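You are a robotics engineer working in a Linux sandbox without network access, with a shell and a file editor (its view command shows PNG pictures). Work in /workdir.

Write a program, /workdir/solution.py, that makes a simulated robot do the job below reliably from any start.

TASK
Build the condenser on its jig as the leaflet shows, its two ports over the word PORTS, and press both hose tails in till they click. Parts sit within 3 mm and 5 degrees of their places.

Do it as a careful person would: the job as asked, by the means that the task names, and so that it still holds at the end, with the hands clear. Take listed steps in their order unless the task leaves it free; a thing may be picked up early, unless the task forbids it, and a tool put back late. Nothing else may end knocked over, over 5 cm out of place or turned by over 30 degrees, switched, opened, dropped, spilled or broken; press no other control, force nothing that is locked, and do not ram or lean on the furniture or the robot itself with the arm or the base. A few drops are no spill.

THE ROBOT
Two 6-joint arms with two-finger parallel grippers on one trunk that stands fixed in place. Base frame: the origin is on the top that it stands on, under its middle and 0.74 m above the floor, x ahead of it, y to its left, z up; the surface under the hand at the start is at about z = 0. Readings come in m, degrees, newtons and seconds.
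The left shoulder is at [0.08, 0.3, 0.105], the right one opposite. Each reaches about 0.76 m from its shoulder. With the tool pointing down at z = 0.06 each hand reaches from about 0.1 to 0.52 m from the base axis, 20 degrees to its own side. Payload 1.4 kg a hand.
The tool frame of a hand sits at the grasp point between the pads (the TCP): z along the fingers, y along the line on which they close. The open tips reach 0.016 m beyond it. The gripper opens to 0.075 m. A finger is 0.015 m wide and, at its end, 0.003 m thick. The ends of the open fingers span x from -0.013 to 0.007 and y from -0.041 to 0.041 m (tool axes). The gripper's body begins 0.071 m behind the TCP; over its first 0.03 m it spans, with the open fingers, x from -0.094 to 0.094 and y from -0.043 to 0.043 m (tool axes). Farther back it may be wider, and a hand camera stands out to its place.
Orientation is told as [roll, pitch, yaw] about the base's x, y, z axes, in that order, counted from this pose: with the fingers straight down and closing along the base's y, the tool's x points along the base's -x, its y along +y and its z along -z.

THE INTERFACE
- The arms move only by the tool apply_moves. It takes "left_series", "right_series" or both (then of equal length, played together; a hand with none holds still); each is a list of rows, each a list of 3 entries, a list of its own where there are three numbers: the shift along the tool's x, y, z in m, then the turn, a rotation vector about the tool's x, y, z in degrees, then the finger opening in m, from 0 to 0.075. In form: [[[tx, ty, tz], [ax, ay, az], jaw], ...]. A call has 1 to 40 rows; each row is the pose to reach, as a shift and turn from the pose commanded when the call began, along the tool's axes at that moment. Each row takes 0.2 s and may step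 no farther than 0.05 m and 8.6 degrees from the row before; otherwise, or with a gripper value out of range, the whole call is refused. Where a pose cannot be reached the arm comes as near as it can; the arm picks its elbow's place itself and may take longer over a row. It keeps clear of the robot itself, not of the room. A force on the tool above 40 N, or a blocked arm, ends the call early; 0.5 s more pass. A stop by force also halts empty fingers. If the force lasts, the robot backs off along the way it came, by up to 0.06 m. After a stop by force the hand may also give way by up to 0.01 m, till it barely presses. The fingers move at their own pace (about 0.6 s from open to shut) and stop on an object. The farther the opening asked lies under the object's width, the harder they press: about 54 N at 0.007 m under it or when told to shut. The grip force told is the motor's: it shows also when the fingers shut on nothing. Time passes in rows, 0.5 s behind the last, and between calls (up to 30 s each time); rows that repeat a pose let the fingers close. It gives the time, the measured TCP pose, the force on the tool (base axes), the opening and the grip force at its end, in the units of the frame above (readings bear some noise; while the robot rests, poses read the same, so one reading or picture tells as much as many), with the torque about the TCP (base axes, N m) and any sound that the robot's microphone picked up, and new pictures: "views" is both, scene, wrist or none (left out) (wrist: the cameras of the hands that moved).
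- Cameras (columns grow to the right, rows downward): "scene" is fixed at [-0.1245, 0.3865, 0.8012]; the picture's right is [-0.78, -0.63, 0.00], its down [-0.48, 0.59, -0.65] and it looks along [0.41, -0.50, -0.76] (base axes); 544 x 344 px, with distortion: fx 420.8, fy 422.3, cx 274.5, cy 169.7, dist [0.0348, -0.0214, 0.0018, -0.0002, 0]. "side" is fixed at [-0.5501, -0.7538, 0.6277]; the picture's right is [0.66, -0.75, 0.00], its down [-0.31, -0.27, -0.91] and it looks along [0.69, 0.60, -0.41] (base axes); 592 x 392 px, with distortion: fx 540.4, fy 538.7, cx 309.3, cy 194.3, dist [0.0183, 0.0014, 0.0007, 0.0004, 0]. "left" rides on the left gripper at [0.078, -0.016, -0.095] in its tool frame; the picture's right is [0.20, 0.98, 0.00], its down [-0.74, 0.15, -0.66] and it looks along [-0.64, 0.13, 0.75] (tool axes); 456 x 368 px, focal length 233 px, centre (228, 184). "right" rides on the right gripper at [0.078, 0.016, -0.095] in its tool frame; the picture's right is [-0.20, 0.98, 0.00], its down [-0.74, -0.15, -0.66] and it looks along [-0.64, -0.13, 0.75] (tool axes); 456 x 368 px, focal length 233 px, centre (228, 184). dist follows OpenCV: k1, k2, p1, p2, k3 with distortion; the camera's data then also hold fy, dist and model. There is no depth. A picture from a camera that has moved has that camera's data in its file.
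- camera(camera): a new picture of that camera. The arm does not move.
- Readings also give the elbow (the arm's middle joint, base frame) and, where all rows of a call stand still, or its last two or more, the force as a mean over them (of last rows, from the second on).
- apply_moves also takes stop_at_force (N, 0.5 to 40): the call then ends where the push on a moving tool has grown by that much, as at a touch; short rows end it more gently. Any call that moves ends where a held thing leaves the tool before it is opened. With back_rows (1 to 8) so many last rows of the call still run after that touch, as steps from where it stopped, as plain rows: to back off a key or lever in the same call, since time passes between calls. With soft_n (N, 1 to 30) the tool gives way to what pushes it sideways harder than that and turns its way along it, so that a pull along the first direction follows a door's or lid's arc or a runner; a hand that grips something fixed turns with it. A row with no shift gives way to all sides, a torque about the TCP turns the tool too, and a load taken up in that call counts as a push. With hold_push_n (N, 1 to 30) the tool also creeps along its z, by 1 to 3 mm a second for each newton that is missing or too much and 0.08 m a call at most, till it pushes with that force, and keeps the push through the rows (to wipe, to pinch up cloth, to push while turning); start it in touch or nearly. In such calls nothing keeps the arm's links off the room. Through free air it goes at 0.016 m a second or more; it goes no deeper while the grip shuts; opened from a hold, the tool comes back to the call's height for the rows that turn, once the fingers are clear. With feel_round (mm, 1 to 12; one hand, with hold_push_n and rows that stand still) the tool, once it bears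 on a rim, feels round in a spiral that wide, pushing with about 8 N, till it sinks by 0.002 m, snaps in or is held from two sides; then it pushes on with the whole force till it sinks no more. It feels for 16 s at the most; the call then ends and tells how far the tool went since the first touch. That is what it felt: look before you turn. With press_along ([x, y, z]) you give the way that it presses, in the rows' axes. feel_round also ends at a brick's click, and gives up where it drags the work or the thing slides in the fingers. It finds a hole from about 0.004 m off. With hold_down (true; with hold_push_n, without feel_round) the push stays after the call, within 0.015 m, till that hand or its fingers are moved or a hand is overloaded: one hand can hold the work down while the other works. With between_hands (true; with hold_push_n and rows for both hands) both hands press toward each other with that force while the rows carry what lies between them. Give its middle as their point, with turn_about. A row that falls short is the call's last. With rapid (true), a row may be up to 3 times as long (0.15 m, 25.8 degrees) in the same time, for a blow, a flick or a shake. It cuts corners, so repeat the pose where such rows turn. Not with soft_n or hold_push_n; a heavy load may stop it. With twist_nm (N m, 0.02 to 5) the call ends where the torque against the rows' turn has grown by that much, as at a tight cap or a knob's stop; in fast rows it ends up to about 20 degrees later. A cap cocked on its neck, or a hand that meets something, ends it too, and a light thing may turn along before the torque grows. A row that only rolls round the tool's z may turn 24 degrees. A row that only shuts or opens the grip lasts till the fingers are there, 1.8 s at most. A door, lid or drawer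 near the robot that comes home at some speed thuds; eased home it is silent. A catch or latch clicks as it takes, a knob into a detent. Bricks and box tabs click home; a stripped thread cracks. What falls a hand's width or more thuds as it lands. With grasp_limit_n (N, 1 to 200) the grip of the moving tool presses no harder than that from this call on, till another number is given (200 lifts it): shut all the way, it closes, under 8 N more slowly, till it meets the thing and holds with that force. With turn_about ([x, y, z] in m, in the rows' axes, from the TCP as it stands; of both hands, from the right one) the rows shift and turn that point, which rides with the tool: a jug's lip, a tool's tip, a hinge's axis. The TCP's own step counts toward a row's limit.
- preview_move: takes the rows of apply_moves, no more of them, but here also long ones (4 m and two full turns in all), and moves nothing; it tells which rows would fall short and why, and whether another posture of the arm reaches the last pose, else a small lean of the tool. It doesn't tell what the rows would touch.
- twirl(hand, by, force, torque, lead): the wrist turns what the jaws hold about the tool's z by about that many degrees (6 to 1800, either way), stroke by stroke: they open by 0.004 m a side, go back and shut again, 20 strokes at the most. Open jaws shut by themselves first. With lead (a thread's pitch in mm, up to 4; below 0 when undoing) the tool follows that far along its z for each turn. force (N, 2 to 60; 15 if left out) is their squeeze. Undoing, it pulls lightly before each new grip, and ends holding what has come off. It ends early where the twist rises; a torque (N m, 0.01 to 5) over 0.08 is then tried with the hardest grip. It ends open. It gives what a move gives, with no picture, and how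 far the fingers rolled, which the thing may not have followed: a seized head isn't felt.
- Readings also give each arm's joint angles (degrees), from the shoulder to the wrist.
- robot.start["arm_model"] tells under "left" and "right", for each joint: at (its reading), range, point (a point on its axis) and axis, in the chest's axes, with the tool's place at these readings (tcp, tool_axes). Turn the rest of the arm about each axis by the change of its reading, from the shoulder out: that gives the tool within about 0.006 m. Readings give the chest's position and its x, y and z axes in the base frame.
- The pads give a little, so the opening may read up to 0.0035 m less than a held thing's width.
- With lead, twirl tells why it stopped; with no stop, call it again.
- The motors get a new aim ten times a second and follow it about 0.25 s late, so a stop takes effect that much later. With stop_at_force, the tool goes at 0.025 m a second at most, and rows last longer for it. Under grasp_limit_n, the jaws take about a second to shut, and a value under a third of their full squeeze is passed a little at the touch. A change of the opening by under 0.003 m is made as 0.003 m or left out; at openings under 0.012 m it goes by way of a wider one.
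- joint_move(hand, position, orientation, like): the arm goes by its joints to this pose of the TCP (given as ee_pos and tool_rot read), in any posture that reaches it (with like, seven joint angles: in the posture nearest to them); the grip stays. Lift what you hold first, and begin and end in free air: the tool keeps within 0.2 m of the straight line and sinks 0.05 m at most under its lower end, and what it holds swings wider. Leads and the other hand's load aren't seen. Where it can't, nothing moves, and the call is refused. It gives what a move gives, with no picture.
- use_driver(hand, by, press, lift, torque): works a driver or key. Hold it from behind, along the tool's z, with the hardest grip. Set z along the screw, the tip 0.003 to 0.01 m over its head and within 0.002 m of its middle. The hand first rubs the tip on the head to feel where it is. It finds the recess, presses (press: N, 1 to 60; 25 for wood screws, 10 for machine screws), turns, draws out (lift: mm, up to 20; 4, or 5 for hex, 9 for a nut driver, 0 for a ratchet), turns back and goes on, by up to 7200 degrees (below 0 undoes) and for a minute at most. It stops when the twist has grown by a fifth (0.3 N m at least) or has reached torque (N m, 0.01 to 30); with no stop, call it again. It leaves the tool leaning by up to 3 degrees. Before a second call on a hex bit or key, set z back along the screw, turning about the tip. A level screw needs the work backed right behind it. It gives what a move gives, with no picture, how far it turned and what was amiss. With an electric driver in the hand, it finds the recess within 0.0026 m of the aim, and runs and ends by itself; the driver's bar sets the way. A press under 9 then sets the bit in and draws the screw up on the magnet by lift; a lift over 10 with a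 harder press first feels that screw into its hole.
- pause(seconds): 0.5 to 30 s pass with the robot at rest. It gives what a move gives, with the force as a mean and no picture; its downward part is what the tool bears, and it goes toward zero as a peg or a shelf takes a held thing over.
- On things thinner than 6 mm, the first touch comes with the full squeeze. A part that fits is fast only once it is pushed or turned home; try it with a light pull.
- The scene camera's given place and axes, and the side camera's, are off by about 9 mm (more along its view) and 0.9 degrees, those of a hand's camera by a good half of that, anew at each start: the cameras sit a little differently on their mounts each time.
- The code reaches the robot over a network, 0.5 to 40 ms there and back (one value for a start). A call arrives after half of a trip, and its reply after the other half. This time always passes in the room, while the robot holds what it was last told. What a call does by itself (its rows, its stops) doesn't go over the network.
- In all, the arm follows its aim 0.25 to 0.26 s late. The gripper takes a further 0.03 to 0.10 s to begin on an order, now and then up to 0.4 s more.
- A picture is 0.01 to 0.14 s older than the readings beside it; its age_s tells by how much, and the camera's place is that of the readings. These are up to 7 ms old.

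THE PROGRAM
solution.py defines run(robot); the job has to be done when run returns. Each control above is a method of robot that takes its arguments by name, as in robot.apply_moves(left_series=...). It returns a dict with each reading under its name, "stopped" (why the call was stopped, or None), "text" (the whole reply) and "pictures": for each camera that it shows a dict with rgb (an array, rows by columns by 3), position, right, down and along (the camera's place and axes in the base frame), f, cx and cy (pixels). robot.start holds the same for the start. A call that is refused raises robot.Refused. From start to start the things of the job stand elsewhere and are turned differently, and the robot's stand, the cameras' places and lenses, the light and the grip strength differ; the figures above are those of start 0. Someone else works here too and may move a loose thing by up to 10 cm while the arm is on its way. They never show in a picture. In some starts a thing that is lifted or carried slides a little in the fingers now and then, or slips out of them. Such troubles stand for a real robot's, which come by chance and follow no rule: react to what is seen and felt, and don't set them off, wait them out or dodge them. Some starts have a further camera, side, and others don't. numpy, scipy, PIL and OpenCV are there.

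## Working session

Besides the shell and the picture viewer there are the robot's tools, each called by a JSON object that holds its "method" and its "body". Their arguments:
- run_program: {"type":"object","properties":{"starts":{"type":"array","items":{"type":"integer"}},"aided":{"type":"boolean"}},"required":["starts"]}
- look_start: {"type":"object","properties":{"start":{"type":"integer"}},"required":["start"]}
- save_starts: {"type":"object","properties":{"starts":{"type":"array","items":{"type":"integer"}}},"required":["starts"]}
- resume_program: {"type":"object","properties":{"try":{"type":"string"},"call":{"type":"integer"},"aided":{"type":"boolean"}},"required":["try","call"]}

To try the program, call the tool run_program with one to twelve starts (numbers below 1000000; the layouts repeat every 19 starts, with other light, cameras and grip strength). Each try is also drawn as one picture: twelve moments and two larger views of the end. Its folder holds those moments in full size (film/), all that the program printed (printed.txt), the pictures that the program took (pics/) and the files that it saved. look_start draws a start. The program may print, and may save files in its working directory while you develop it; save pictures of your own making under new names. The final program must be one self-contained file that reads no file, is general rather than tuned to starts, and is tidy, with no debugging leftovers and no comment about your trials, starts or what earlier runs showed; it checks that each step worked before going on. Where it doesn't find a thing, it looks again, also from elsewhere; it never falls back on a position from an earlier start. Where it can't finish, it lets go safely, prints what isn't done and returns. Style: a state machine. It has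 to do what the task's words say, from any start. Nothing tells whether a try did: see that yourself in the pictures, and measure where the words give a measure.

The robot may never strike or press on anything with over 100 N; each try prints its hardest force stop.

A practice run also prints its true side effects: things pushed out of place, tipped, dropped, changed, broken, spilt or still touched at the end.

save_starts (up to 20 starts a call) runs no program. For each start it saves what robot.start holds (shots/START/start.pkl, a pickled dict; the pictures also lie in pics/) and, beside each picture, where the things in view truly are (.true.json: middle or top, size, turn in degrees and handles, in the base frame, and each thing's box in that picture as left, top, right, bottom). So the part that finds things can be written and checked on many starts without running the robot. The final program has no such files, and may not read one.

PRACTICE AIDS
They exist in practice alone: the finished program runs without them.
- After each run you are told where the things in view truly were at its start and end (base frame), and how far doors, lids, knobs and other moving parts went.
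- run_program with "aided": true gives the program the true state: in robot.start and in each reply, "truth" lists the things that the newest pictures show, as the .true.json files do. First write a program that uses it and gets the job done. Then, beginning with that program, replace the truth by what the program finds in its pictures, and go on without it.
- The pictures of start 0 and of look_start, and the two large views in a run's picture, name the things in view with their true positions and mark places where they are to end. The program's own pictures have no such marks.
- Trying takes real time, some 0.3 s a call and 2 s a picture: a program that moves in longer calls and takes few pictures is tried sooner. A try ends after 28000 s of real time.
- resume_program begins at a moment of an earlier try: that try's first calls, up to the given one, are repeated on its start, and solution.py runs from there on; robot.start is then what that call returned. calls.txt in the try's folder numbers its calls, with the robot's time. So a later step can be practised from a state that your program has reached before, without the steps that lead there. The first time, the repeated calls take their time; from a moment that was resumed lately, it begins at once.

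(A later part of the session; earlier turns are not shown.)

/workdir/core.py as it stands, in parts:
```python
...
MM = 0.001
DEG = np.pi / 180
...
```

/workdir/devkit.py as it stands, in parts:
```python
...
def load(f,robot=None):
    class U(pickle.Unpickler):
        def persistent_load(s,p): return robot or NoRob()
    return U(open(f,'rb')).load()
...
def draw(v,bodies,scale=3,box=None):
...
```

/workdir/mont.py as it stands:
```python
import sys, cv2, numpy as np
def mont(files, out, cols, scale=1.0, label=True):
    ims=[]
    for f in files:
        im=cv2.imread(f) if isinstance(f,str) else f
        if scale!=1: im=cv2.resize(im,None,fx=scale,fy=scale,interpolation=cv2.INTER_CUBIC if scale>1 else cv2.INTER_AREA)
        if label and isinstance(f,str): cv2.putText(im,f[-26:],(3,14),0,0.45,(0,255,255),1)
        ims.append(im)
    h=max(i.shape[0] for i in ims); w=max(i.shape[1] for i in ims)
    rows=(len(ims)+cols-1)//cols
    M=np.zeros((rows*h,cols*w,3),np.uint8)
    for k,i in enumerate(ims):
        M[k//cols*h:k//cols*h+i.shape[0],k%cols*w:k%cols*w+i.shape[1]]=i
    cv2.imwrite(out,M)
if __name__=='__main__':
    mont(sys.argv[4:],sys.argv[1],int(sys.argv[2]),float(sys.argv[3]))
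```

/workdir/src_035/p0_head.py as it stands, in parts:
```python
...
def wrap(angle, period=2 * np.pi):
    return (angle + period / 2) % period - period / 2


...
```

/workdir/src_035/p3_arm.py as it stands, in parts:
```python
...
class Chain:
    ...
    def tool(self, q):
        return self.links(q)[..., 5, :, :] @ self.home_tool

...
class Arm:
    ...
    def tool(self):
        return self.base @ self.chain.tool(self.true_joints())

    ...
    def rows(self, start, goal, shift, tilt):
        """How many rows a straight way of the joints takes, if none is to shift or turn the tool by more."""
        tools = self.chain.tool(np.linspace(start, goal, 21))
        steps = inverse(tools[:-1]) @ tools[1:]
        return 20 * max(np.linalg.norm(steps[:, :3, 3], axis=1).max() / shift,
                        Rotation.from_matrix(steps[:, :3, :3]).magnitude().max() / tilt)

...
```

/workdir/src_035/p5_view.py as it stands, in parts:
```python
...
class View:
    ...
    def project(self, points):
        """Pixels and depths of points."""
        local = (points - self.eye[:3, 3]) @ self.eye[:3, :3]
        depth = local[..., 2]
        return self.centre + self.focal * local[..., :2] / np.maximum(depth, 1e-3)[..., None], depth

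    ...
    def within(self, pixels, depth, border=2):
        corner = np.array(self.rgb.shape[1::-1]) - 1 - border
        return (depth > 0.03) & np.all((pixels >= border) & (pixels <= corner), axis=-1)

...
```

```bash
cd /workdir && cp final.py /workdir/final_035.py; for s in 55 58 60 64; do echo "=== $s"; grep -n -B7 -A3 '^\*\*' runs/035_start$s/log.txt | cut -c1-210; done | head -150
```

```text
=== 55
234-  seen [0.42 557] [0.62 -0.23 -1.9 0.16 0.2 -0.78]
235-> take 277 868
236-  width 57.4
237-> bring 279 872
238-  grip 0.47 [-0.64 -0.39 0.19 -0.74 -0.8 0.8] 
239-  place 2.4
240-  route 1 2
241:** trouble: the collar has slipped out of the fingers
242-> recover 282 891
243-  withdraw [-0.71 -0.71 0] 0 58
244-  withdraw [-0.71 -0.71 0] 0 58
--
559-  seen [0.56 327] [0.16 -0.16 -0.19 -0.34 -0.16 0.01]
560-> take 613 2073
561-  width 57
562-> bring 615 2078
563-  grip 0.54 [0.16 -0.23 0.25 -0.03 -0.07 -0.06] 
564-  place 0.8
565-  route 1 2
566:** trouble: the collar has slipped out of the fingers
567-> recover 617 2084
568-  withdraw [-0.71 -0.71 0] 0 58
569-  withdraw [-0.71 -0.71 0] 0 58
--
603-pegs (0 0 0 0)
604-standing cone (0.53 0.12)
605-standing collar (0.13 0.12 0.12)
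606-  in seat ((0 -4) (-0.04 3) (-0.04 13) (-0.04 18) (-0.04 26))
607-fallen collar ((0.18 [438.93 -250.67 20.36] [-0.87 -0.44 0.23] 0.93) (0.06 [1.72 -0.25 132] [-0.93 0.21 -0.31] 0.72) (0.13 [-38.39 -5.49 144.94] [0.93 -0.16 0.34] -0.46))
608-found ((board 0.64) (cone 0.62))
609-> choose 672 2241
610:** trouble: the upper collar is not found
611-> recover 672 2241
612-  withdraw [-0.71 -0.71 0] 0 58
613-  withdraw [-0.71 -0.71 0] 0 58
--
646-pegs (0 0 0 0)
647-standing cone (0.48 0.1)
648-standing collar (0.13 0.13 0.12)
649-  in seat ((0 -1) (-0.04 3) (-0.04 14) (-0.04 18) (-0.04 19))
650-fallen collar ((0.18 [434.49 -261.98 26.04] [-0.89 -0.14 0.43] 0.83) (0 [0.77 -12.11 21.6] [-0.73 -0.13 0.67] 0.71) (0 [-23.37 -12.43 42.27] [0.72 0.01 -0.69] 0.72))
651-found ((board 0.65) (cone 0.57))
652-> choose 726 2405
653:** trouble: the upper collar is not found
654-> recover 726 2405
655-  withdraw [-0.71 -0.71 0] 0 58
656-  withdraw [-0.71 -0.71 0] 0 58
=== 58
500-  route 1 1
501-  seen [0.57 97] [-0.8 -0.67 0.16 0.09 0.2 -0.02]
502-  route 1 1
503-  seen [0.64 158] [1.16 0.23 0.11 -0.02 -0.15 -0.02]
504-  seen [0.62 210] [-0.13 -0.64 1.04 0.14 -0.29 -0.01]
505-> take 557 1745
506-  width 24.2
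507:** trouble: the cone has slipped out of the fingers
508-> recover 559 1751
509-  withdraw [0 0 1] 16 58
510-  withdraw [-0.71 -0.71 0] 0 58
--
552-  seen [0.6 96] [-1.69 4.39 -0.52 0.07 -0.04 -0.01]
553-  route 1 2
554-  seen [0.72 167] [1.52 -1 0.27 0.18 0.15 0.03]
555-    settle 0 7.2
556-    settle 2 5.29
557-    settle 3 4.71
558-!! drive 630 None time_s: 1268.2 left_ee_pos: [0.3248, -0.2676, 0.0785] left_tool_rot: [-7.1, -51.3, -32.9] left_force: [-1.0, 0.8, -0.1] left_wrist_torque: [-0.04, 0.01, 0.01] left_grip_width: 0.0481 left_
559:** trouble: the left arm was stopped
560-> recover 630 1984
561-  withdraw [-0.58 -0.58 0.58] 40 58
562-  withdraw [-0.59 0.49 0.64] 96 58
=== 60
98-  route 1 2
99-  route 1 1
100-  seen [0.53 123] [-1.55 2.01 -3.78 0.15 0.29 -0.02]
101-    settle 0 6.3
102-    settle 1 7.02
103-    settle 2 6.36
104-    settle 3 6.52
105:** trouble: the right hand is held back
106-> recover 127 433
107-  withdraw [-0.58 -0.58 0.58] 16 58
108-  withdraw [-0.71 -0.71 0] 0 58
=== 64
475-  held ([0.41 546] [0.43 276]) (0.44 0.32 0.34 0.29 0.29 0.51 0.52 0.52 0.49) [0 0.1 -0.11 -0.57 0.05 0.43] 
476-  miss [-0.09 1.2 12.89 0.41 0.27 -1.16]
477-  stir 1 0.98 -> [-0.63 0.29 4.62 0.56 0.15 -0.05] [-0.7 0.9 -0.9]
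478-    settle 3 4.31
479-  grip 0.4 [-0.62 0.27 0.36 -0.01 -0.92 -0.85] 
480-  held ([0.43 547] [0.42 284]) (0.46 0.33 0.34 0.34 0.24 0.51 0.47 0.52 0.5) [-0.02 -0.06 0.04 0.07 -0.1 -0.21] 
481-  miss [-0.19 -0.15 11.03 -0.19 -0.11 0.23]
482:** trouble: the left arm cannot reach
483-> recover 547 1695
484-  route 1 2
485-> bring 550 1725
--
512-  grip 0.4 [-0.5 0.25 0.37 -0.01 -0.56 -0.73] 
513-  held ([0.44 547] [0.41 280]) (0.46 0.34 0.24 0.42 0.27 0.52 0.46 0.57 0.47) [0.03 -0.05 0.02 0.16 0.16 -0.21] 
514-  miss [-0.14 -0.22 12.4 -0.28 0.22 0.15]
515-  stir 1 0.98 -> [-0.27 0.67 4.6 0.39 0.42 -0.01] [0.1 -0.5 1.1]
516-  grip 0.4 [-0.29 0.23 0.25 0.45 -0.24 -1.01] 
517-  held ([0.43 547] [0.42 281]) (0.45 0.28 0.3 0.38 0.25 0.51 0.49 0.58 0.52) [0.04 0.08 0.03 0.42 0.07 -0.8] 
518-  miss [-0.17 0.16 13.02 -0.05 0.11 0.86]
519:** trouble: the left arm cannot reach
520-> recover 590 1893
521-  route 1 2
522-> put_down 593 1919
```

```bash
cd /workdir && for s in 63 60 62; do echo "== $s"; awk '/^the upper collar/,0' runs/035_start$s/log.txt | cut -c1-200 | grep -v '^\[' | head -34; done
```

```text
== 63
the upper collar right (22 -33) 2.4 True
> reach 478 1442
  route 1 1
  route 1 3
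  seen [0.58 328] [0.69 1.26 0.52 -0.18 -0.01 1.6]
  route 1 1
  seen [0.56 401] [-0.14 -0.53 3.33 0.16 -0.04 -1.84]
  seen [0.48 525] [0.34 0.12 -1.62 0.76 0.08 0.11]
> take 492 1477
  width 57.4
> bring 494 1483
  grip 0.51 [-0.74 -0.45 0.61 1.25 -1.31 -0.2] 
  place 1.2
  route 1 2
  grip 0.48 [0.2 -0.09 -0.07 -0.17 0.46 1.12] 
> insert 499 1499
  fall 0
  route 1 1
  grip 0.43 [-0.86 -0.29 0.48 -0.42 -1.11 1.18] 
  held ([0.49 531] [0.39 104]) (0.55 0.36 0.41 0.43 0.44 0 0.54 0.33 0.36) [-0.21 -0.12 -0.01 -0.73 -0.38 1.58] 
  miss [2.03 -2.3 33.91 -0.94 -0.55 -1.71]
  grip 0.46 [-0.23 -0.23 0.26 1.02 0.19 -0.25] 
  held ([0.51 527] [0.39 107]) (0.55 0.29 0.43 0.43 0.32 0 0.53 0.44 0.34) [0.14 -0.08 0.03 0.67 0.68 -0.17] 
  miss [-0.11 -0.61 28.79 0.02 0.67 0.76]
  stir 19 1 -> [-0.13 2.38 16.88 0.18 -0.08 -0.14] [-0.9 -0.1 -1.8]
  grip 0.42 [1.11 -0.05 -0.18 -0.18 2.82 1.05] 
  held ([0.47 527] [0.25 109]) (0.53 0.4 0.45 0.31 0.38 0 0.51 0.29 0.35) [0.23 -0.07 -0.05 -0.11 0.48 0.65] 
  miss [-1.42 -0.17 18.76 0.14 0.64 -0.5]
  stir 7 0.98 -> [-0.11 -0.13 7.47 -0.08 0.22 0.17] [0.6 0.6 -0.5]
  grip 0.45 [-1.84 -1.08 2.11 -1.28 0.36 1.18] 
  held ([0.48 528] [0.24 106]) (0.55 0.37 0.38 0.44 0.38 0 0.69 0.43 0.45) [0.26 -0.17 0.05 -0.88 0.79 2.25] 
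  miss [-1.24 0.65 12.57 -0.1 1.4 -2.44]
  grip 0.46 [-0.91 -0.55 1.6 -1.09 1.11 -0.57] 
  held ([0.48 522] [0.52 112]) (0.53 0.44 0.41 0.37 0.45 0 0.64 0.28 0.36) [-1.23 -0.68 1.76 -0.92 0.74 -0.36] 
== 60
the upper collar right (22 -33) 2.6 True
> reach 549 1721
  route 1 2
  route 1 1
  route 1 2
  seen [0.63 342] [0.62 -3.71 2.89 0.17 -0.15 0.02]
  route 1 1
  seen [0.57 455] [-0.01 0.3 0.66 0.3 -0.22 0.45]
    settle 2 5.83
  seen [0.46 531] [0.09 0.25 -1.3 0.11 0.4 -0.48]
> take 565 1760
  width 57.5
> bring 567 1766
  grip 0.46 [-1.08 0.2 0.74 -0.06 -1.33 0.2] 
  place 1.1
  route 1 2
  grip 0.44 [0.14 -0.19 -0.24 0.09 -0.16 0.07] 
> insert 572 1795
  fall 0
  route 1 1
  grip 0.45 [-1.42 -0.13 0.55 -0.18 -2.28 -0.59] 
  held ([0.46 547] [0.56 93]) (0.5 0.43 0.41 0.44 0.4 0.39 0.44 0 0.5) [-0.51 -0.11 -0.05 -0.03 -1.09 -0.49] 
  miss [-0.13 2.77 31.32 2.03 0.03 0.3]
  grip 0.42 [-1.06 -0.29 0.27 0.61 -1.92 0.25] 
  held ([0.48 547] [0.53 87]) (0.49 0.42 0.44 0.41 0.36 0.46 0.47 0 0.47) [-0.16 -0.07 -0.03 0.29 -0.39 -0.25] 
  miss [-1.4 0.94 29.58 0.47 0.1 0.19]
  stir 19 1 -> [0.33 -1.09 18.94 -0.47 0.25 -0.1] [-0.4 0.9 -0.9]
  grip 0.4 [-0.94 0.11 1.35 -0.75 0.71 -0.55] 
  held ([0.45 551] [0.63 192]) (0.49 0.3 0.31 0.28 0.29 0.42 0.49 0 0.56) [0.4 0.28 -0.03 -0.65 0.75 -0.27] 
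  miss [0.17 -0.9 17.65 -1 0.62 -0.21]
  stir 7 0.98 -> [-1.73 0.79 7.56 -0.12 0.29 -0.38] [0.7 -0.4 0.1]
  grip 0.4 [-0.67 -0.21 0.95 1.51 2.39 -1.84] 
  held ([0.41 539] [0.45 187]) (0.49 0.31 0.32 0.22 0.23 0.47 0.55 0 0.52) [0.51 -0.16 -0.21 0.15 1.17 -0.23] 
  miss [-0.87 -0.69 12.41 -1.33 -0.01 0.16]
== 62
the upper collar right (22 -33) 2.6 True
> reach 498 1506
  route 1 1
  route 1 1
  seen [0.61 323] [1.31 -2.45 0.7 -0.19 -0.05 0.2]
  route 1 2
  seen [0.62 404] [0.01 -0.74 3.22 0.3 -0.12 -0.33]
    settle 1 4.24
  seen [0.47 495] [0.65 -0.39 -1.71 0.18 0.3 -0.58]
> take 515 1537
  width 57.3
> bring 517 1542
  grip 0.48 [-0.27 -0.04 -1.35 0.28 -0.88 -0.14] 
  place 1.2
  route 1 2
  grip 0.46 [0.08 -0.08 0.02 0.28 0.25 -0.07] 
> insert 522 1558
  fall 0
  route 1 1
  grip 0.45 [-2.3 -0.57 1.33 -1.1 -2.34 -0.48] 
  held ([0.51 502] [0.14 51]) (0.5 0.29 0.43 0.21 0.31 0 0.43 0.48 0.37) [-0.43 -0.42 0.22 0.6 -0.32 0.67] 
  miss [2.03 -2.29 32.81 -1.36 -0.4 -0.31]
  grip 0.43 [0.11 0.04 0.07 0.4 0.36 -0.67] 
  held ([0.49 501] [0.07 50]) (0.57 0.16 0.27 0.37 0.23 0 0.43 0.52 0.38) [-0.03 0.02 0.09 0.43 0.15 -0.66] 
  miss [-0.51 -0.51 29.26 0 0.25 0.56]
  stir 19 1 -> [0.47 0.26 19.9 -0.2 0.19 0.08] [0.1 -0.2 -1.7]
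  grip 0.42 [-2.41 -0.83 2.28 -0.89 0.4 0.38] 
  held ([0.46 496] [0.37 89]) (0.53 0.37 0.39 0.36 0.44 0 0.43 0.49 0.33) [-0.81 -0.28 0.19 0.28 -1.09 0.82] 
  miss [-0.02 0.15 17.01 -1.18 -0.32 -0.68]
  grip 0.4 [-0.68 -0.41 0.34 0.61 -0.97 0.13] 
  held ([0.45 495] [0.34 90]) (0.51 0.4 0.33 0.39 0.33 0 0.44 0.5 0.31) [-0.04 -0.25 0.15 0.51 0.05 0.13] 
  miss [-0.9 -0.66 17.56 -0.32 0.31 0.24]
  grip 0.39 [-1.05 -0.25 0.37 0.19 -1.65 -0.11] 
  held ([0.44 494] [0.38 89]) (0.55 0.35 0.33 0.4 0.27 0 0.4 0.48 0.3) [-0.16 -0.13 0.03 0.33 -0.31 0] 
```

```bash
cd /workdir && for s in 63 60 62; do echo "== $s"; awk '/^the upper collar/,0' runs/035_start$s/log.txt | cut -c1-200 | grep -E 'miss|stir|seated|^>|^the' | sed -n 8,40p | head -22; done; sed -n 556,560p runs/035_start58/log.txt | cut -c1-1200; sed -n 657,700p runs/035_start55/log.txt | grep -v route | cut -c1-250
```

```text
== 63
  stir 19 1 -> [-0.13 2.38 16.88 0.18 -0.08 -0.14] [-0.9 -0.1 -1.8]
  miss [-1.42 -0.17 18.76 0.14 0.64 -0.5]
  stir 7 0.98 -> [-0.11 -0.13 7.47 -0.08 0.22 0.17] [0.6 0.6 -0.5]
  miss [-1.24 0.65 12.57 -0.1 1.4 -2.44]
  miss [0.14 -0.61 8.09 1.8 -0.26 -0.05]
  miss [0 0.48 11.34 0.15 -0.62 -0.21]
  stir 1 0.98 -> [-1.91 0.97 5.48 -0.18 0.55 -0.27] [-1.3 1.4 2]
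  miss [-0.57 -0.46 12.7 -0.01 0.28 1.49]
  miss [-0.22 -0.12 11.62 -0.11 -0.08 -1.45]
  miss [0.07 0.27 11.52 0.1 -0.09 -0.47]
  stir 1 2.47 -> [-0.91 0.01 5.6 -0.36 0.59 -0.11] [-0.4 0.7 1.5]
  miss [-0.4 -0.3 13.23 -0.16 -0.52 0.91]
  miss [-0.02 0.69 11.52 0.71 -1.3 -1.42]
  miss [0.5 0.33 12.35 0.29 0.08 1.29]
  miss [-0.16 -0.02 11.97 0.44 0.13 -0.77]
  stir 1 2.47 -> [0.22 -0.25 1.85 -0.05 0.05 0.42] [0.7 -0.8 -1.3]
  stir -1 1 -> [-0.25 -0.44 0.64 -0.13 0.22 0.25] [1.4 -0.7 0.5]
> release 564 1934
> verify 566 1939
  seated 0.47 [0.56 0.65 0.28 -0.02 -0.17 -0.46]
> choose 568 1944
> choose 568 1944
== 60
  stir 19 1 -> [0.33 -1.09 18.94 -0.47 0.25 -0.1] [-0.4 0.9 -0.9]
  miss [0.17 -0.9 17.65 -1 0.62 -0.21]
  stir 7 0.98 -> [-1.73 0.79 7.56 -0.12 0.29 -0.38] [0.7 -0.4 0.1]
  miss [-0.87 -0.69 12.41 -1.33 -0.01 0.16]
  miss [-0.09 -0.5 12 -0.45 0.29 -0.62]
  stir 1 0.98 -> [-0.88 -0.67 2.4 0 0.53 0.08] [0.6 -0.7 1.9]
  stir -1 1 -> [-0.91 -1.21 2.67 -0.24 0.74 0] [1.9 -1.1 1.2]
  miss [0.18 -0.93 1.88 -2.35 -0.39 3.36]
  stir -1 1 -> [-0.7 0.51 2.59 -0.37 0.67 -0.21] [1.5 0.4 1.3]
> release 598 1940
> verify 600 1944
  seated 0.38 [-0.25 0.16 2.08 1.04 1.64 1.25]
> choose 604 1954
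> choose 604 1954
the cone right (64 30) 0.4 True
> reach 604 1954
> take 618 1978
> bring 620 1983
> insert 625 1998
  miss [3.66 0.49 25.04 0.27 0.35 0]
  miss [0.76 -0.34 22.46 -0.14 -0.05 0]
  miss [-0.22 0.51 17.7 0.22 -0.58 0]
== 62
  stir 19 1 -> [0.47 0.26 19.9 -0.2 0.19 0.08] [0.1 -0.2 -1.7]
  miss [-0.02 0.15 17.01 -1.18 -0.32 -0.68]
  miss [-0.9 -0.66 17.56 -0.32 0.31 0.24]
  miss [-1.17 -1.13 18.69 -0.68 0.21 0.14]
  stir 7 0.98 -> [-1.43 0.38 8.22 0.15 0.11 0.21] [-0.5 1.2 -0.6]
  miss [-0.42 -0.66 12.42 0.03 0.21 -2.03]
  miss [-0.38 0.04 13.27 -0.18 -0.02 -0.5]
  stir 1 0.98 -> [-0.93 -0.03 4.15 -0.35 0.65 0.06] [0.9 0.3 0]
  stir -1 1 -> [-1.21 -0.35 3.75 -0.53 0.82 -0.19] [-1.3 1 3.2]
  miss [-0.9 0.06 3.54 -0.09 1.2 -1.44]
  stir -1 1 -> [-0.75 -0.22 3.66 -0.17 0.94 -0.18] [0 1.7 1.5]
> release 553 1748
> verify 555 1753
  seated 0.44 [1.35 0.59 0.41 0.87 -1.66 -1.76]
> choose 557 1758
> choose 557 1758
the cone right (64 30) 0.4 True
> reach 557 1759
> take 566 1780
> bring 568 1785
> insert 574 1800
  miss [3.28 -0.4 29.05 0.49 -0.31 0]
    settle 2 5.29
    settle 3 4.71
!! drive 630 None time_s: 1268.2 left_ee_pos: [0.3248, -0.2676, 0.0785] left_tool_rot: [-7.1, -51.3, -32.9] left_force: [-1.0, 0.8, -0.1] left_wrist_torque: [-0.04, 0.01, 0.01] left_grip_width: 0.0481 left_finger_force: 0.1 left_joint angles: [68.9, 50.3, 0.0, 55.5, 2
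** trouble: the left arm was stopped
> recover 630 1984
> survey 726 2405
> study 780 2517
  in seat ((0.44 1) (0.4 1) (0.4 1) (0.11 15) (0.08 24))
  in seat ((0.37 2) (0.32 3) (0.32 2) (0.16 15) (0.13 21))
  ports 0.21 0.21 -0.42 (0.21 0.2 0.19 0.17 0.15 0.07 0.06 0.06)
standing leaflet (0.41)
standing board (0.58)
pegs (0 0 0 0)
standing cone (0.46 0.1)
standing collar (0.13 0.13 0.13)
  in seat ((0.01 0) (-0.04 3) (-0.04 16) (-0.04 18) (-0.04 23))
fallen collar ((0.49 [412.68 -279.85 28.72] [0.42 0.91 0] -0.99) (0.24 [-6.08 -26.51 154.36] [-0.88 -0.03 -0.47] 0.17) (0.12 [-8.31 -11.06 156.23] [-0.94 0.06 -0.35] -0.67))
found ((board 0.67) (cone 0.55) (collar 0.5))
> choose 780 2548
the upper collar right (23 -38) 1.9 True
> reach 780 2549
  seen [0.46 426] [-0.15 0.11 0.67 0 -0.01 0.53]
```

```bash
cd /workdir && cat src/p3_arm.py
```

```text
# -------------------------------------------------------------------- arms

JOINTS = [0, 1, 3, 4, 5, 6]
OPEN = 0.075
ROLL_AXIS = np.array([-0.044, 0, 0])      # a point on the wrist's roll axis, tool frame
# A finger's sections: height along the tool, its back edge, its thickness.
FINGER = np.array([(16, -4, 3), (0, -17, 6), (-20, -40, 13), (-35, -61, 20),
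                   (-45, -95, 24), (-56, -95, 25)]) * MM
# Masses (kg) of the links beyond the shoulder, and how the joints give (rad per N m).
LINK_MASSES = np.array([1.1, 0.7, 0.45, 0.4, 0.65])
JOINT_GIVE = np.array([0, 0.08, 0.05, 0.16, 0.62, 0.1]) * DEG
BASE_PLAY = 0.14 * DEG
# How far each joint lags behind its command: without load, and per N m.
LAG = np.array([0.33, 0.15, 0.15, 0.35, 0.38, 0.38]) * DEG
LAG_PER_LOAD = 0.1 * DEG
SOFTNESS = np.array([0.85, 0.95, 0.95, 5.2, 5.6, 7.5]) * DEG      # how far a command must lead for 1 N m


def hand_solids(opening):
    """The gripper without its camera, in the tool frame."""
    solids = [Block.box((-0.094, 0.005), (-0.043, 0.043), (-0.082, -0.066))]
    for side, rack in ((1, (-0.04, 0.005)), (-1, (-0.094, -0.048))):
        pad = side * opening / 2
        for sections in zip(FINGER, FINGER[1:]):
            solids.append(Block([(x, pad + side * y, z) for z, back, thick in sections
                                 for x in (back, 0.005) for y in (0, thick)]))
        solids.append(Block.box((-0.094, 0.005), (pad, pad + side * 0.025), (-0.066, -0.056)))
        solids.append(Block.box(rack, (pad, pad - side * 0.04), (-0.066, -0.056)))
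    return solids


class Chain:
    """The ideal joints of one arm, as the start's arm model gives them."""

    def __init__(self, model, chest):
        self.home = np.array(model["at"])[JOINTS] * DEG
        self.limits = np.array(model["range"])[JOINTS] * DEG
        self.points = np.array(model["point"])[JOINTS] + chest
        self.axes = unit(np.array(model["axis"])[JOINTS])
        self.home_tool = pose(model["tcp"] + chest, squared(np.array(model["tool_axes"]).T))
        self.wrist = self.points[5] + self.axes[5] * ((self.points[4] - self.points[5]) @ self.axes[5])

    def links(self, q):
        """How each link has moved from its place at the start: (..., 6, 4, 4)."""
        axes = turn((q - self.home)[..., None] * self.axes)
        moves = pose(self.points - (axes @ self.points[..., None])[..., 0], axes)
        for joint in range(1, 6):
            moves[..., joint, :, :] = moves[..., joint - 1, :, :] @ moves[..., joint, :, :]
        return moves

    def tool(self, q):
        return self.links(q)[..., 5, :, :] @ self.home_tool

    def hinges(self, q):
        """A point on each joint's axis, and the axis."""
        links = self.links(q)
        return ((links[..., :3, :3] @ self.points[..., None])[..., 0] + links[..., :3, 3],
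                (links[..., :3, :3] @ self.axes[..., None])[..., 0])

    def solve(self, tool):
        """Joint angles for tool poses; NaN too far out, or with the wrist over the foot."""
        upright, pitch, _, _, yaw, roll = self.axes
        foot, shoulder, elbow, knuckle = self.points[:4]
        move = tool @ inverse(self.home_tool)
        wrist = carry(move, self.wrist)
        swing = angle_about(upright, self.wrist - foot, wrist - foot)
        unswing = turn(-np.multiply.outer(swing, upright))
        axes = unswing @ move[..., :3, :3]
        wrist = foot + (unswing @ (wrist - foot)[..., None])[..., 0]
        lever = pitch @ np.cross(yaw, roll)
        side = np.arcsin(np.clip(axes @ roll @ pitch / lever, -1, 1)) - np.arctan(pitch @ roll / lever)
        sideways = turn(np.multiply.outer(side, yaw))
        dip = angle_about(pitch, sideways @ roll, axes @ roll)
        dipped = turn(np.multiply.outer(dip, pitch))
        twist = angle_about(roll, yaw, np.swapaxes(dipped @ sideways, -1, -2) @ axes @ yaw)
        reach = wrist - dipped @ (self.wrist - knuckle) - shoulder
        upper, fore = elbow - shoulder, knuckle - elbow
        cosine = (np.sum(reach ** 2, -1) - upper @ upper - fore @ fore) / (
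            2 * np.linalg.norm(upper) * np.linalg.norm(fore))
        fold = np.arccos(np.clip(cosine, -1, 1)) - angle_about(pitch, upper, fore)
        lift = angle_about(pitch, upper + turn(np.multiply.outer(fold, pitch)) @ fore, reach)
        q = wrap(self.home + np.stack([swing, lift, fold, dip - lift - fold, side, twist], -1))
        steady = np.hypot(*np.moveaxis(wrist - foot, -1, 0)[:2]) > 0.045
        return np.where(((np.abs(cosine) < 1) & steady)[..., None], q, np.nan)

    def outreach(self, q):
        """How far the wrist stands out in front of the foot's axis."""
        return carry(self.links(q * (np.arange(6) > 0))[..., 5, :, :], self.wrist)[..., 0] - self.points[0, 0]

    def slack(self, q):
        """Distance to the nearest joint limit."""
        return np.nan_to_num(np.minimum(q - self.limits[:, 0], self.limits[:, 1] - q).min(-1), nan=-1)

    def weight(self, q):
        """Torque of the arm's own weight on each joint."""
        points, axes = self.hinges(q)
        hand = carry(self.tool(q), np.array([-0.035, 0, -0.09]))
        centres = np.stack([points[..., 1:3, :].mean(-2), points[..., 2:4, :].mean(-2),
                            points[..., 4, :], points[..., 5, :], hand], -2)
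        moments = np.cross(centres[..., None, :, :] - points[..., None, :], -9.81 * EZ)
        borne = LINK_MASSES * (np.arange(1, 6) >= np.arange(6)[:, None])
        return np.sum(np.sum(moments * borne[..., None], -2) * axes, -1)


class Arm:
    """One arm: where it truly is, what room it takes, and how it is driven.

    Joint angles q are always as the motors read them; poses are true ones."""

    def __init__(self, robot, side):
        self.robot, self.side = robot, side
        self.chain = Chain(robot.start["arm_model"][side], np.array(robot.start["chest position"]))
        self.base, self.zero, self.give, self.play = np.eye(4), np.zeros(6), JOINT_GIVE.copy(), 0.0
        self.q, self.clicked = self.chain.home.copy(), False
        self.read(robot.start)
        self.command, self.jaw, self.load = self.q.copy(), OPEN, None
        self.told_mount = inverse(self.chain.tool(self.q)) @ told_pose(robot.start["pictures"][side])
        self.mount = self.told_mount.copy()
        self.shapes, self.other = {}, None

    # Where it is.

    def read(self, reply):
        def told(name):
            return reply[f"{self.side}_{name}"]
        axes = Rotation.from_euler("xyz", told("tool_rot"), degrees=True).as_matrix()
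        q = self.chain.solve(pose(told("ee_pos"), axes @ np.diag([-1.0, 1, -1])))
        coarse = np.array(told("joint angles"))[JOINTS] * DEG
        q = q if np.all(np.abs(q - coarse) < 0.5 * DEG) else coarse
        self.play = np.clip(self.play - (q[0] - self.q[0]), -BASE_PLAY, BASE_PLAY)
        self.q, self.width, self.force = q, told("grip_width"), np.array(told("force"))
        self.reply = reply
        self.clicked |= any(sound in reply["text"] for sound in ("snap", "click"))

    def bent(self, q):
        return q + self.zero + self.give * self.chain.weight(q)

    def true_joints(self):
        return self.bent(self.q) + self.play * np.eye(6)[0]

    @property
    def tool(self):
        return self.base @ self.chain.tool(self.true_joints())

    def solve(self, tool):
        """Readings that put the tool truly at these poses; NaN out of reach."""
        q = self.chain.solve(inverse(self.base) @ tool)
        guess = np.nan_to_num(q) - self.zero
        return q - (self.bent(guess) - guess)

    # What room it takes.

    def shape(self, opening):
        """The hand's solids and points on them, in the tool frame."""
        key = round(opening * 500)
        if key not in self.shapes:
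            solids = hand_solids(key / 500)
            lens = self.told_mount
            cube = Block.box((-0.013, 0.013), (-0.013, 0.013), (-0.024, 0.0))
            stalk = np.linspace(ROLL_AXIS - 0.103 * EZ, lens[:3, 3] - 0.01 * lens[:3, 2], 18)
            skin = np.concatenate([solid.filling() for solid in solids]
                                  + [carry(lens, cube.filling()), stalk + 5 * MM * EZ])
            skin = skin[np.unique((skin / (5 * MM)).round(), axis=0, return_index=True)[1]]
            tips = [solid.skin for solid in solids if solid.corners[:, 2].max() > -1 * MM]
            self.shapes[key] = solids, np.concatenate([skin] + tips)
        return self.shapes[key]

    def hand(self):
        return Body("hand", self.shape(self.width)[0], self.tool)

    def balls(self, q):
        """Centres (..., n, 3) and radii of spheres that cover the arm up to the gripper."""
        q = self.bent(q)
        points, axes = self.chain.hinges(q)
        shoulder, elbow, knuckle, motor = np.moveaxis(points[..., 1:5, :], -2, 0)
        tool = self.chain.tool(q)
        wrist = carry(self.chain.links(q)[..., 5, :, :], self.chain.wrist)
        bend = elbow + 0.05 * np.cross(unit(knuckle - elbow), axes[..., 2, :])
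        balls = [(shoulder + k / 4 * (elbow - shoulder), 0.05) for k in range(5)]
        balls += [(bend + k / 5 * (knuckle - bend), 0.045) for k in range(6)]
        balls += [(wrist + 0.065 * unit(motor - wrist), 0.042), (wrist, 0.04)]
        balls += [(carry(tool, ROLL_AXIS + z * EZ), 0.035) for z in (-0.13, -0.1)]
        centres, radii = zip(*balls)
        return carry(self.base, np.stack(centres, -2)), np.array(radii)

    def cloud(self, q, opening, load):
        """Points (..., n, 3) on the hand and its load (a body in the tool frame)."""
        skin = self.shape(opening)[1]
        if load is not None:
            skin = np.concatenate([skin, load.skin()])
        return carry(self.base @ self.chain.tool(self.bent(q)), skin)

    # How it is driven.

    def rows(self, start, goal, shift, tilt):
        """How many rows a straight way of the joints takes, if none is to shift or turn the tool by more."""
        tools = self.chain.tool(np.linspace(start, goal, 21))
        steps = inverse(tools[:-1]) @ tools[1:]
        return 20 * max(np.linalg.norm(steps[:, :3, 3], axis=1).max() / shift,
                        Rotation.from_matrix(steps[:, :3, :3]).magnitude().max() / tilt)

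    def drive(self, waypoints, **options):
        """Commands these joint angles, one a row where a row can step so far; tells whether all were played."""
        way = np.r_[[self.command], waypoints]
        way = np.concatenate([np.linspace(a, b, int(self.rows(a, b, 0.047, 8.2 * DEG)) + 2)[1:]
                              for a, b in zip(way, way[1:])])
        for first in range(0, len(way), 40):
            batch = way[first:first + 40]
            steps = inverse(self.chain.tool(self.command)) @ self.chain.tool(batch)
            turns = Rotation.from_matrix(steps[:, :3, :3]).as_rotvec(degrees=True)
            rows = [[step[:3, 3].tolist(), vector.tolist(), self.jaw] for step, vector in zip(steps, turns)]
            try:
                self.read(self.robot.apply_moves(**{self.side + "_series": rows}, **options))
            except self.robot.Refused as refusal:
                raise Trouble(f"a move was refused: {refusal}") from None
            stopped = self.reply["stopped"] or "hand out of reach" in self.reply["text"]
            self.command = (self.q if stopped else batch[-1]).copy()
            if self.load and self.width < 5 * MM:
                kind, self.load = self.load.kind, None
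                raise Trouble(f"the {kind} has slipped out of the fingers")
            if stopped:
                return False
        return True

    def lag(self):
        return LAG + LAG_PER_LOAD * np.abs(self.chain.weight(self.q))

    def sweep(self, goal):
        """Goes by the joints through free air, easing in and out."""
        slip = self.lag() + 0.6 * DEG
        self.command = self.q + np.clip(self.command - self.q, -slip, slip)
        rows = self.rows(self.command, goal, 0.027, 5 * DEG)
        ease = (1 - np.cos(np.linspace(0, np.pi, int(rows) + 3)[1:, None])) / 2
        if not self.drive(self.command + ease * (goal - self.command)):
            raise Trouble(f"the {self.side} arm was stopped on its way")

    def follow(self, tools, **options):
        """Takes the tool through poses, one a row; the command leads by the joints' lag.

        Returns how far the joints end up from their goal."""
        way = self.solve(tools)
        if self.chain.slack(way).min() < 0.3 * DEG:
            raise Trouble(f"the {self.side} arm cannot reach")
        lag = self.lag()
        lead, command = np.clip(self.command - self.q, -lag, lag), []
        for goal, move in zip(way, np.diff(way, axis=0, prepend=[self.q])):
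            lead = lead + np.minimum(np.abs(move) / (0.15 * DEG), 1) * (np.sign(move) * lag - lead)
            command.append(goal + lead)
        low, high = self.chain.limits.T
        if not self.drive(np.clip(command, low + 0.3 * DEG, high - 0.3 * DEG), **options):
            raise Trouble(f"the {self.side} arm was stopped")
        return self.q + self.play * np.eye(6)[0] - way[-1]

    def glide(self, tool, pace=0.01):
        """Goes straight to a pose through free air, and learns by how much its commands miss."""
        step = offset(tool, self.tool)
        rows = int(max(np.linalg.norm(step[:3]) / pace, np.linalg.norm(step[3:]) / (4 * DEG))) + 2
        miss = self.follow(nudged(self.tool, np.linspace(0, 1, rows + 1)[1:, None] * step))
        self.command = self.command + 0.5 * np.clip(miss, -1 * DEG, 1 * DEG)

    def settle(self, tool, near=1.2 * MM):
        """Glides to a pose, and again while it is not near enough."""
        misses = []
        while len(misses) < 7:
            self.glide(tool)
            misses.append(np.linalg.norm(offset(tool, self.tool)[:3]))
            note("    settle", len(misses) - 1, misses[-1] / MM) if misses[-1] > 4 * MM else None
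            if misses[-1] < (near if len(misses) < 4 else 3 * MM):
                break
            if len(misses) > 3 and min(misses[-4:]) > 6 * MM:
                raise Trouble(f"the {self.side} hand is held back")

    def push(self, tool, force, point):
        """Holds a pose and pushes from there with a force that acts at a point."""
        goal = self.solve(tool)
        points, axes = self.chain.hinges(self.bent(goal))
        torques = np.cross(axes @ self.base[:3, :3].T, point - carry(self.base, points)) @ force
        low, high = self.chain.limits.T
        command = np.clip(goal + SOFTNESS * torques, low + 0.3 * DEG, high - 0.3 * DEG)
        rows = int(np.abs(command - self.command).max() / (3 * DEG)) + 2
        self.drive(np.r_[np.linspace(self.command, command, rows)[1:], [command]])

    def grip(self, opening, **options):
        self.jaw = float(np.clip(opening, 0, OPEN))
        self.drive([self.command] * 5, **options)

    def look(self):
        """A picture taken at rest."""
        self.drive([self.command], views="wrist")
        return View(self, self.reply["pictures"][self.side])


def told_pose(picture):
    return pose(picture["position"], squared(np.c_[picture["right"], picture["down"], picture["along"]]))
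```

```bash
cd /workdir && sed -n 558p runs/035_start58/log.txt | cut -c280-1400; python3 - <<'E'
import pickle
c=pickle.load(open('runs/035_start58/calls.pkl','rb'))
print(type(c),len(c)); 
e=c[-1] if isinstance(c,list) else None
print(type(e), (e.keys() if isinstance(e,dict) else [type(x) for x in e]))
E
sed -n 620,634p runs/035_start58/calls.txt | cut -c1-200; sed -n 540,556p runs/035_start58/log.txt | cut -c1-200
```

```text
<class 'list'> 743
<class 'tuple'> [<class 'str'>, <class 'dict'>, <class 'dict'>]
620 1258.0 s apply_moves
621 1259.3 s apply_moves
622 1260.5 s apply_moves
623 1261.2 s apply_moves
624 1262.1 s apply_moves
625 1263.0 s apply_moves
626 1264.0 s apply_moves
627 1265.0 s apply_moves
628 1265.9 s apply_moves
629 1267.5 s apply_moves
630 1268.2 s apply_moves
631 1270.1 s apply_moves
632 1273.1 s apply_moves
633 1274.2 s apply_moves
634 1277.1 s apply_moves
  in seat ((0.38 2) (0.32 2) (0.28 18) (0.27 18) (0.27 18))
  ports 0.24 0.25 1.65 (0.25 0.24 0.23 0.21 0.2 0.08 0.07 0.07)
  in seat ((0.44 1) (0.4 1) (0.4 1) (0.12 14) (0.01 21))
standing leaflet (0.43)
standing board (0.64)
pegs (0 0 0 0)
standing cone (0.59)
found ((board 0.71) (cone 0.67))
> choose 615 1938
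the cone left (64 50) 1 True
> reach 615 1940
  route 1 4
  seen [0.6 96] [-1.69 4.39 -0.52 0.07 -0.04 -0.01]
  route 1 2
  seen [0.72 167] [1.52 -1 0.27 0.18 0.15 0.03]
    settle 0 7.2
    settle 2 5.29
```

```bash
cd /workdir && python3 - <<'E'
import pickle,numpy as np
c=pickle.load(open('runs/035_start58/calls.pkl','rb'))
for k in range(622,631):
    name,a,r=c[k]
    print(k+1,len(a.get('left_series',[])),np.round(a['left_series'][-1][0],4),np.round(a['left_series'][-1][1],2),r['left_joint angles'],r['left_ee_pos'],r['left_force'],r['stopped'])
print(c[629][2]['text'])
E
```

```text
623 1 [0. 0. 0.] [0. 0. 0.] [70.7, 40.2, 0.0, 67.0, 25.4, 112.2, 24.4] [0.2977, -0.2395, 0.103] [0.7, -1.1, 1.3] None
624 2 [0.0034 0.0029 0.018 ] [-0.5   1.06  0.55] [70.4, 42.9, 0.0, 64.3, 25.5, 111.8, 24.3] [0.303, -0.2471, 0.0942] [-0.5, 1.4, -0.2] None
625 2 [-0.0086 -0.0015 -0.0167] [ 0.27 -1.19  0.07] [70.5, 42.1, 0.0, 64.8, 25.9, 111.9, 24.1] [0.3008, -0.2449, 0.0981] [0.1, -1.3, 0.2] None
626 2 [-0.0093 -0.0008 -0.001 ] [ 0.34 -1.32 -0.67] [70.4, 41.4, 0.0, 64.8, 25.4, 112.0, 23.9] [0.3025, -0.2456, 0.1062] [-0.1, -2.2, 0.8] None
627 2 [0.0247 0.0021 0.0151] [-1.16  2.91  1.02] [70.6, 42.2, 0.0, 65.0, 25.5, 112.1, 24.0] [0.3004, -0.2456, 0.0962] [-0.9, 1.5, 0.0] None
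628 2 [-0.028   0.001  -0.0174] [ 0.9  -2.9  -1.92] [70.3, 42.1, 0.0, 64.7, 25.9, 112.2, 24.2] [0.3034, -0.244, 0.099] [-0.5, -0.2, -1.5] None
629 5 [ 0.0196 -0.0002  0.054 ] [0.09 1.8  1.35] [68.8, 50.4, 0.0, 56.0, 25.2, 110.8, 23.1] [0.3262, -0.2671, 0.0757] [-1.4, 3.4, -0.1] None
630 2 [-0.013  -0.0059 -0.0157] [ 0.58 -1.3   0.07] [68.9, 50.3, 0.0, 55.5, 25.8, 110.8, 23.1] [0.3248, -0.2676, 0.0785] [-1.0, 0.8, -0.1] NoneTraceback (most recent call last):
  File "<stdin>", line 5, in <module>
KeyError: 'left_series'
```

```bash
cd /workdir && python3 - <<'E'
import pickle,numpy as np
c=pickle.load(open('runs/035_start58/calls.pkl','rb'))
print(c[629][2]['text'])
print(c[629][1])
print(c[628][2]['text'])
from devkit import *
job,name,n=load('runs/035_start58/st/0615_reach.pkl')
a=job.way.arm; print(np.degrees(a.chain.limits).T)
E
```

```text
time_s: 1268.2
left_ee_pos: [0.3248, -0.2676, 0.0785]
left_tool_rot: [-7.1, -51.3, -32.9]
left_force: [-1.0, 0.8, -0.1]
left_wrist_torque: [-0.04, 0.01, 0.01]
left_grip_width: 0.0481
left_finger_force: 0.1
left_joint angles: [68.9, 50.3, 0.0, 55.5, 25.8, 110.8, 23.1]
left_elbow: [0.14, 0.092, 0.2741]
left hand out of reach, approached as far as the arm can: row 1 (row 1: the arm would meet the other arm; short by 0.005 m and 0.0 degrees)
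right_ee_pos: [0.3774, -0.3001, 0.2403]
right_tool_rot: [0.1, -30.0, -0.5]
right_force: [-0.3, 0.4, 0.5]
right_wrist_torque: [-0.01, 0.0, -0.04]
right_grip_width: 0.0
right_finger_force: 39.5
right_joint angles: [0.0, -3.4, 0.0, 83.4, 70.0, 90.2, 0.5]
right_elbow: [0.0641, -0.3001, 0.369]
left joints allow a turn about the tool's z of: [0.0, -90.0]
chest position: [-0.0001, -0.0, 0.1049]
chest axes: [[1.0, 0.0, 0.0], [0.0, 1.0, 0.0], [0.0, 0.0, 1.0]]
{'left_series': [[[-0.008370677371661805, -0.006325175084408533, -0.011375277744536783], [0.6138124575222115, -0.9096950509985267, 0.06494005064166136], 0.048], [[-0.012951543923866937, -0.00587153236316712, -0.015691526110044818], [0.5769880546075674, -1.2974164818553107, 0.07204677343747615], 0.048]]}
time_s: 1267.5
left_ee_pos: [0.3262, -0.2671, 0.0757]
left_tool_rot: [-7.2, -51.4, -32.7]
left_force: [-1.4, 3.4, -0.1]
left_wrist_torque: [0.03, -0.02, 0.0]
left_grip_width: 0.0481
left_finger_force: 0.1
left_joint angles: [68.8, 50.4, 0.0, 56.0, 25.2, 110.8, 23.1]
left_elbow: [0.1409, 0.092, 0.273]
right_ee_pos: [0.3774, -0.3001, 0.2403]
right_tool_rot: [0.1, -30.0, -0.5]
right_force: [-1.3, 0.0, -0.4]
right_wrist_torque: [0.02, -0.01, -0.02]
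right_grip_width: 0.0
right_finger_force: 39.3
right_joint angles: [0.0, -3.4, 0.0, 83.4, 70.0, 90.2, 0.5]
right_elbow: [0.0641, -0.3001, 0.369]
left joints allow a turn about the tool's z of: [140.0, -90.0]
chest position: [-0.0001, -0.0, 0.1049]
chest axes: [[1.0, 0.0, 0.0], [0.0, 1.0, 0.0], [0.0, 0.0, 1.0]]
[[-148.  -88.    2.  -88.    2. -118.]
 [ 173.  118.  175.   88.  178.  118.]]
```

```bash
cd /workdir && cat src/p2_parts.py | sed -n 1,45p; awk '/^the cone/,0' runs/035_start63/log.txt | cut -c1-160 | grep -E 'miss|stir|seated|^>|^the'; ls runs/035_start63/fit | tail -32 | grep pkl | tr '\n' ' '; cat t62.py
```

```text
# ------------------------------------------------------------------- parts

def mm(*values):
    return np.array(values, float) * MM


CORNERS = np.array([(1, 1), (-1, 1), (-1, -1), (1, -1)])
PINS = CORNERS * 10.3 * MM
PEGS = mm(-72, -24, 24, 72)
PORTS = [pose(z * EZ) @ spin(90 * DEG, EY) for z in mm(28, 78)]
TAILS_OUT = 59 * MM      # from the jacket's axis to the middle of a hose tail
HEXAGON = [(11 * np.cos(a), 11 * np.sin(a), z) for a in np.arange(30, 360, 60) * DEG for z in (0, 14.2)]
LABEL = Block.box(mm(39.5, 55.5), mm(-30, 30), mm(11.4, 11.7))

# Things stand on their origin.  The jacket's ports and the jig's label lie along x.
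# A hose tail's origin is at its shoulder, and z points to its barbed end.
MODELS = {
    "tube": [pipe(*mm(8, 7, 0, 120))],
    "collar": [pipe(*mm(29, 27.5, 0, 31)),
               Lathe(mm((0, 14), (27.5, 14), (27.5, 17), (0, 17)), rims=mm((27.4, 14), (27.4, 17)),
                     holes=[(x, y, 8.5 * MM) for x, y in PINS])],
    "jacket": [pipe(*mm(27, 25.3, 0, 106))] + [pipe(*mm(8.3, 7, 26, 47), port) for port in PORTS],
    "cone": [Lathe(mm((27, 0), (27, 22), (12, 48)), rims=mm((27, 0))),
             Lathe(mm((12, 48), (12, 66), (10.6, 66), (10.6, 48)), rims=mm((12, 66), (10.6, 66)))],
    "tail": [Block(mm(*HEXAGON)), Lathe(mm((0, -11.3), (6, -11.3), (6, 0))),
             Lathe(mm((5.9, 14.2), (5.9, 29.5), (5.2, 35.5), (0, 35.5)),
                   rims=mm((3.8, 35.5), (5.2, 35.5), (5.9, 14.2)))],
    "board": [Block.box(mm(-100, 100), mm(-30, 30), mm(0, 16))],
    "peg": [Lathe(mm((6, 0), (6, 25), (0, 25)))],
    "jig": [Block.box(mm(-60, 60), mm(-65, 65), mm(0, 11.5)), LABEL] + [
        Lathe(mm((8, 12), (8, 22), (6.9, 22), (6.9, 74), (4.1, 82), (0, 82)), pose((x, y, 0)),
              rims=mm((8, 12), (8, 22), (4.1, 82))) for x, y in PINS],
    "leaflet": [Block([(x, y, z) for y in mm(-210, 210) for x, z in mm((-97, 0), (56, 265), (97, 0))])],
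}
COPPER = ("tube", "collar", "jacket", "cone")
COLOURED = COPPER + ("tail", "board", "peg")
LYING = pose(mm(12, 0, 9.5)) @ spin(-90 * DEG, EY)      # a hose tail on a flat of its hexagon
# Parts that look the same when they are turned end for end.
FLIPS = {kind: pose(length * MM * EZ) @ spin(np.pi, EX)
         for kind, length in (("tube", 120), ("collar", 31), ("jacket", 106))}
# The angles from upright at which parts come to rest, and how they may then be rolled.
SLOPES = {"tube": [90, 0, 180], "collar": [0, 180, 90], "jacket": [0, 180, 90],
          "cone": [0, 90, 108.8], "tail": [90]}
ROLLS = {"tube": range(0, 360, 10), "collar": range(0, 360, 2), "jacket": [-65.5, 65.5],
         "cone": range(0, 360, 10), "tail": range(0, 360, 60)}
the cone right (64 30) 0.4 True
> reach 568 1947
> take 581 1973
> bring 583 1978
> insert 588 1992
  miss [2.62 -1.05 29.17 1.21 -1.23 0]
  miss [-1.1 0.05 21.1 -0.09 0.16 0]
  miss [-1.43 -0.6 19.69 -0.15 0.47 0]
  stir 7 0.98 -> [0.07 0.56 5.53 0.27 -0.09 0] [0.9 0.2 0]
  stir -1 1 -> [-0.09 -0.28 0.78 -0.1 0.39 0] [0.8 1.6 1]
> release 604 2043
> verify 606 2048
  seated 0.43 [-0.95 -0.16 0.84 -0.49 0.34 0]
> choose 609 2052
> choose 609 2052
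> inspect 609 2052
> finish 617 2075
0596_588.pkl 0596_589.pkl 0596_590.pkl 0596_591.pkl 0602_592.pkl 0602_593.pkl 0602_594.pkl 0602_595.pkl 0602_596.pkl 0602_597.pkl 0602_598.pkl 0602_599.pkl 0609_600.pkl 0609_601.pkl 0617_602.pkl 0617_603.pkl from devkit import *
# free fit of jacket + lower collar in a saved 2-view fit
for f in sys.argv[1:]:
    fit,a=load(f)
    B=fit.scene
    jac=[b for b in B if b.kind=='jacket'][0]; jig=[b for b in B if b.kind=='jig'][0]
    col=min([b for b in fit.bodies if b.kind=='collar'],key=lambda b:b.place[2])
    plan=jig.frame@pose((0,0,.029))
    jac.frame=plan.copy()
    tails=[b for b in fit.bodies if b.host]
    c0=col.frame.copy()
    for k in range(3):
        F=Fit(Strays(fit.views),{jac:freedom(2*MM,2*DEG),col:freedom(1.5*MM,2*DEG)},[jig]+tails,B).run(14)
    o=offset(inverse(plan)@jac.frame,np.eye(4))/np.repeat([MM,DEG],3)
    oc=offset(inverse(jig.frame)@col.frame,inverse(jig.frame)@c0)/np.repeat([MM,DEG],3)
    print(f[-12:],'jacket',o,np.round(F.support(jac),2),'collar',oc,np.round(F.support(col),2),'jig',np.round(F.support(jig),2))
cv2.imwrite('v/a.png',np.hstack([draw(v,[jac,col,jig]+tails,2) for v in fit.views]))
```

```bash
cd /workdir && cat > t69.py <<'E'
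from devkit import *
truth={55:-1,56:-1,57:2,58:-1,59:0,60:-3,61:1,62:3,63:4,64:1,65:0,66:0}
def yaw(f): return wrap(np.arctan2(f[1,0],f[0,0]),np.pi/2)/DEG
for s,t in truth.items():
    fs=sorted(glob.glob(f'runs/035_start{s}/st/*.pkl')); rec={}
    for f in fs[len(fs)//2:]:
        nm=f.split('_')[-1][:-4]
        if nm not in('bring','insert','release'): continue
        job,name,n=load(f)
        if job.way.seat.name=='the upper collar': rec[nm]=job
    r=rec['release']; tool=r.way.arm.tool; c=r.way.correction
    print(s,'true',t,'jig %.1f'%yaw(r.jig.frame),'|',*['%s %.1f (%.1f)'%(k,yaw(c@tool@rec[k].way.arm.load.frame),yaw(tool@rec[k].way.arm.load.frame)) for k in('bring','insert','release')], r.way.arm.side, core.GRASP_NAME(r.way))
E
python3 t69.py
```

```text
55 true -1 jig 0.8 | bring -1.0 (-0.9) insert -1.1 (-1.0) release 0.8 (0.9) right (23, -38)
56 true -1 jig 1.0 | bring -0.8 (-0.4) insert -0.5 (-0.2) release 0.7 (1.1) left (22, -33)
57 true 2 jig -1.5 | bring 1.7 (1.6) insert 1.6 (1.5) release -1.5 (-1.6) right (22, -33)
58 true -1 jig 1.2 | bring -1.7 (-1.6) insert -2.1 (-2.1) release 1.2 (1.2) left (22, -33)
59 true 0 jig -0.5 | bring 0.4 (0.3) insert -0.1 (-0.2) release -0.7 (-0.8) right (22, -33)
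60 true -3 jig -1.0 | bring -4.8 (-4.7) insert -5.0 (-4.9) release -1.2 (-1.1) right (22, -33)
61 true 1 jig 0.2 | bring 0.3 (0.6) insert 0.3 (0.7) release 0.2 (0.5) left (20, 35)
62 true 3 jig -1.1 | bring 1.9 (1.6) insert 2.2 (1.9) release -1.3 (-1.6) right (22, -33)
63 true 4 jig -0.5 | bring 3.2 (3.1) insert 4.0 (4.0) release -0.3 (-0.3) right (22, -33)
64 true 1 jig -0.1 | bring 1.6 (1.6) insert 0.8 (0.8) release -1.0 (-1.0) right (22, -33)
65 true 0 jig -0.7 | bring -1.9 (-1.5) insert 0.0 (0.5) release -0.9 (-0.4) right (20, 20)
66 true 0 jig -0.9 | bring 0.3 (0.5) insert 0.0 (0.3) release -1.4 (-1.1) right (22, -33)
```

```bash
cd /workdir && ls runs/035_start55/st | grep study; cat > t70.py <<'E'
from devkit import *
# crops around a point from the views of study states
p=np.array(eval(sys.argv[1]))*MM; rows=[]
for f in sys.argv[2:]:
    job,name,n=load(f); crops=[]
    for v in job.views:
        px,d=v.project(p[None])
        if v.within(px,d,40)[0]:
            img=draw(v,[],1); r=int(0.075*v.focal/d[0]); c=px[0]
            crop=cv2.getRectSubPix(img,(2*r,2*r),(float(c[0]),float(c[1])))
            crops.append((d[0],cv2.resize(crop,(130,130))))
    crops=[c for _,c in sorted(crops,key=lambda e:e[0])][:8]
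    crops+=[np.zeros((130,130,3),np.uint8)]*(8-len(crops))
    rows.append(np.hstack(crops))
cv2.imwrite('v/a.png',np.vstack(rows))
E
python3 t70.py "(425,-265,29)" runs/035_start55/st/0672_study.pkl runs/035_start55/st/0726_study.pkl runs/035_start55/st/0780_study.pkl
```

```text
0065_study.pkl
0338_study.pkl
0672_study.pkl
0726_study.pkl
0780_study.pkl
```

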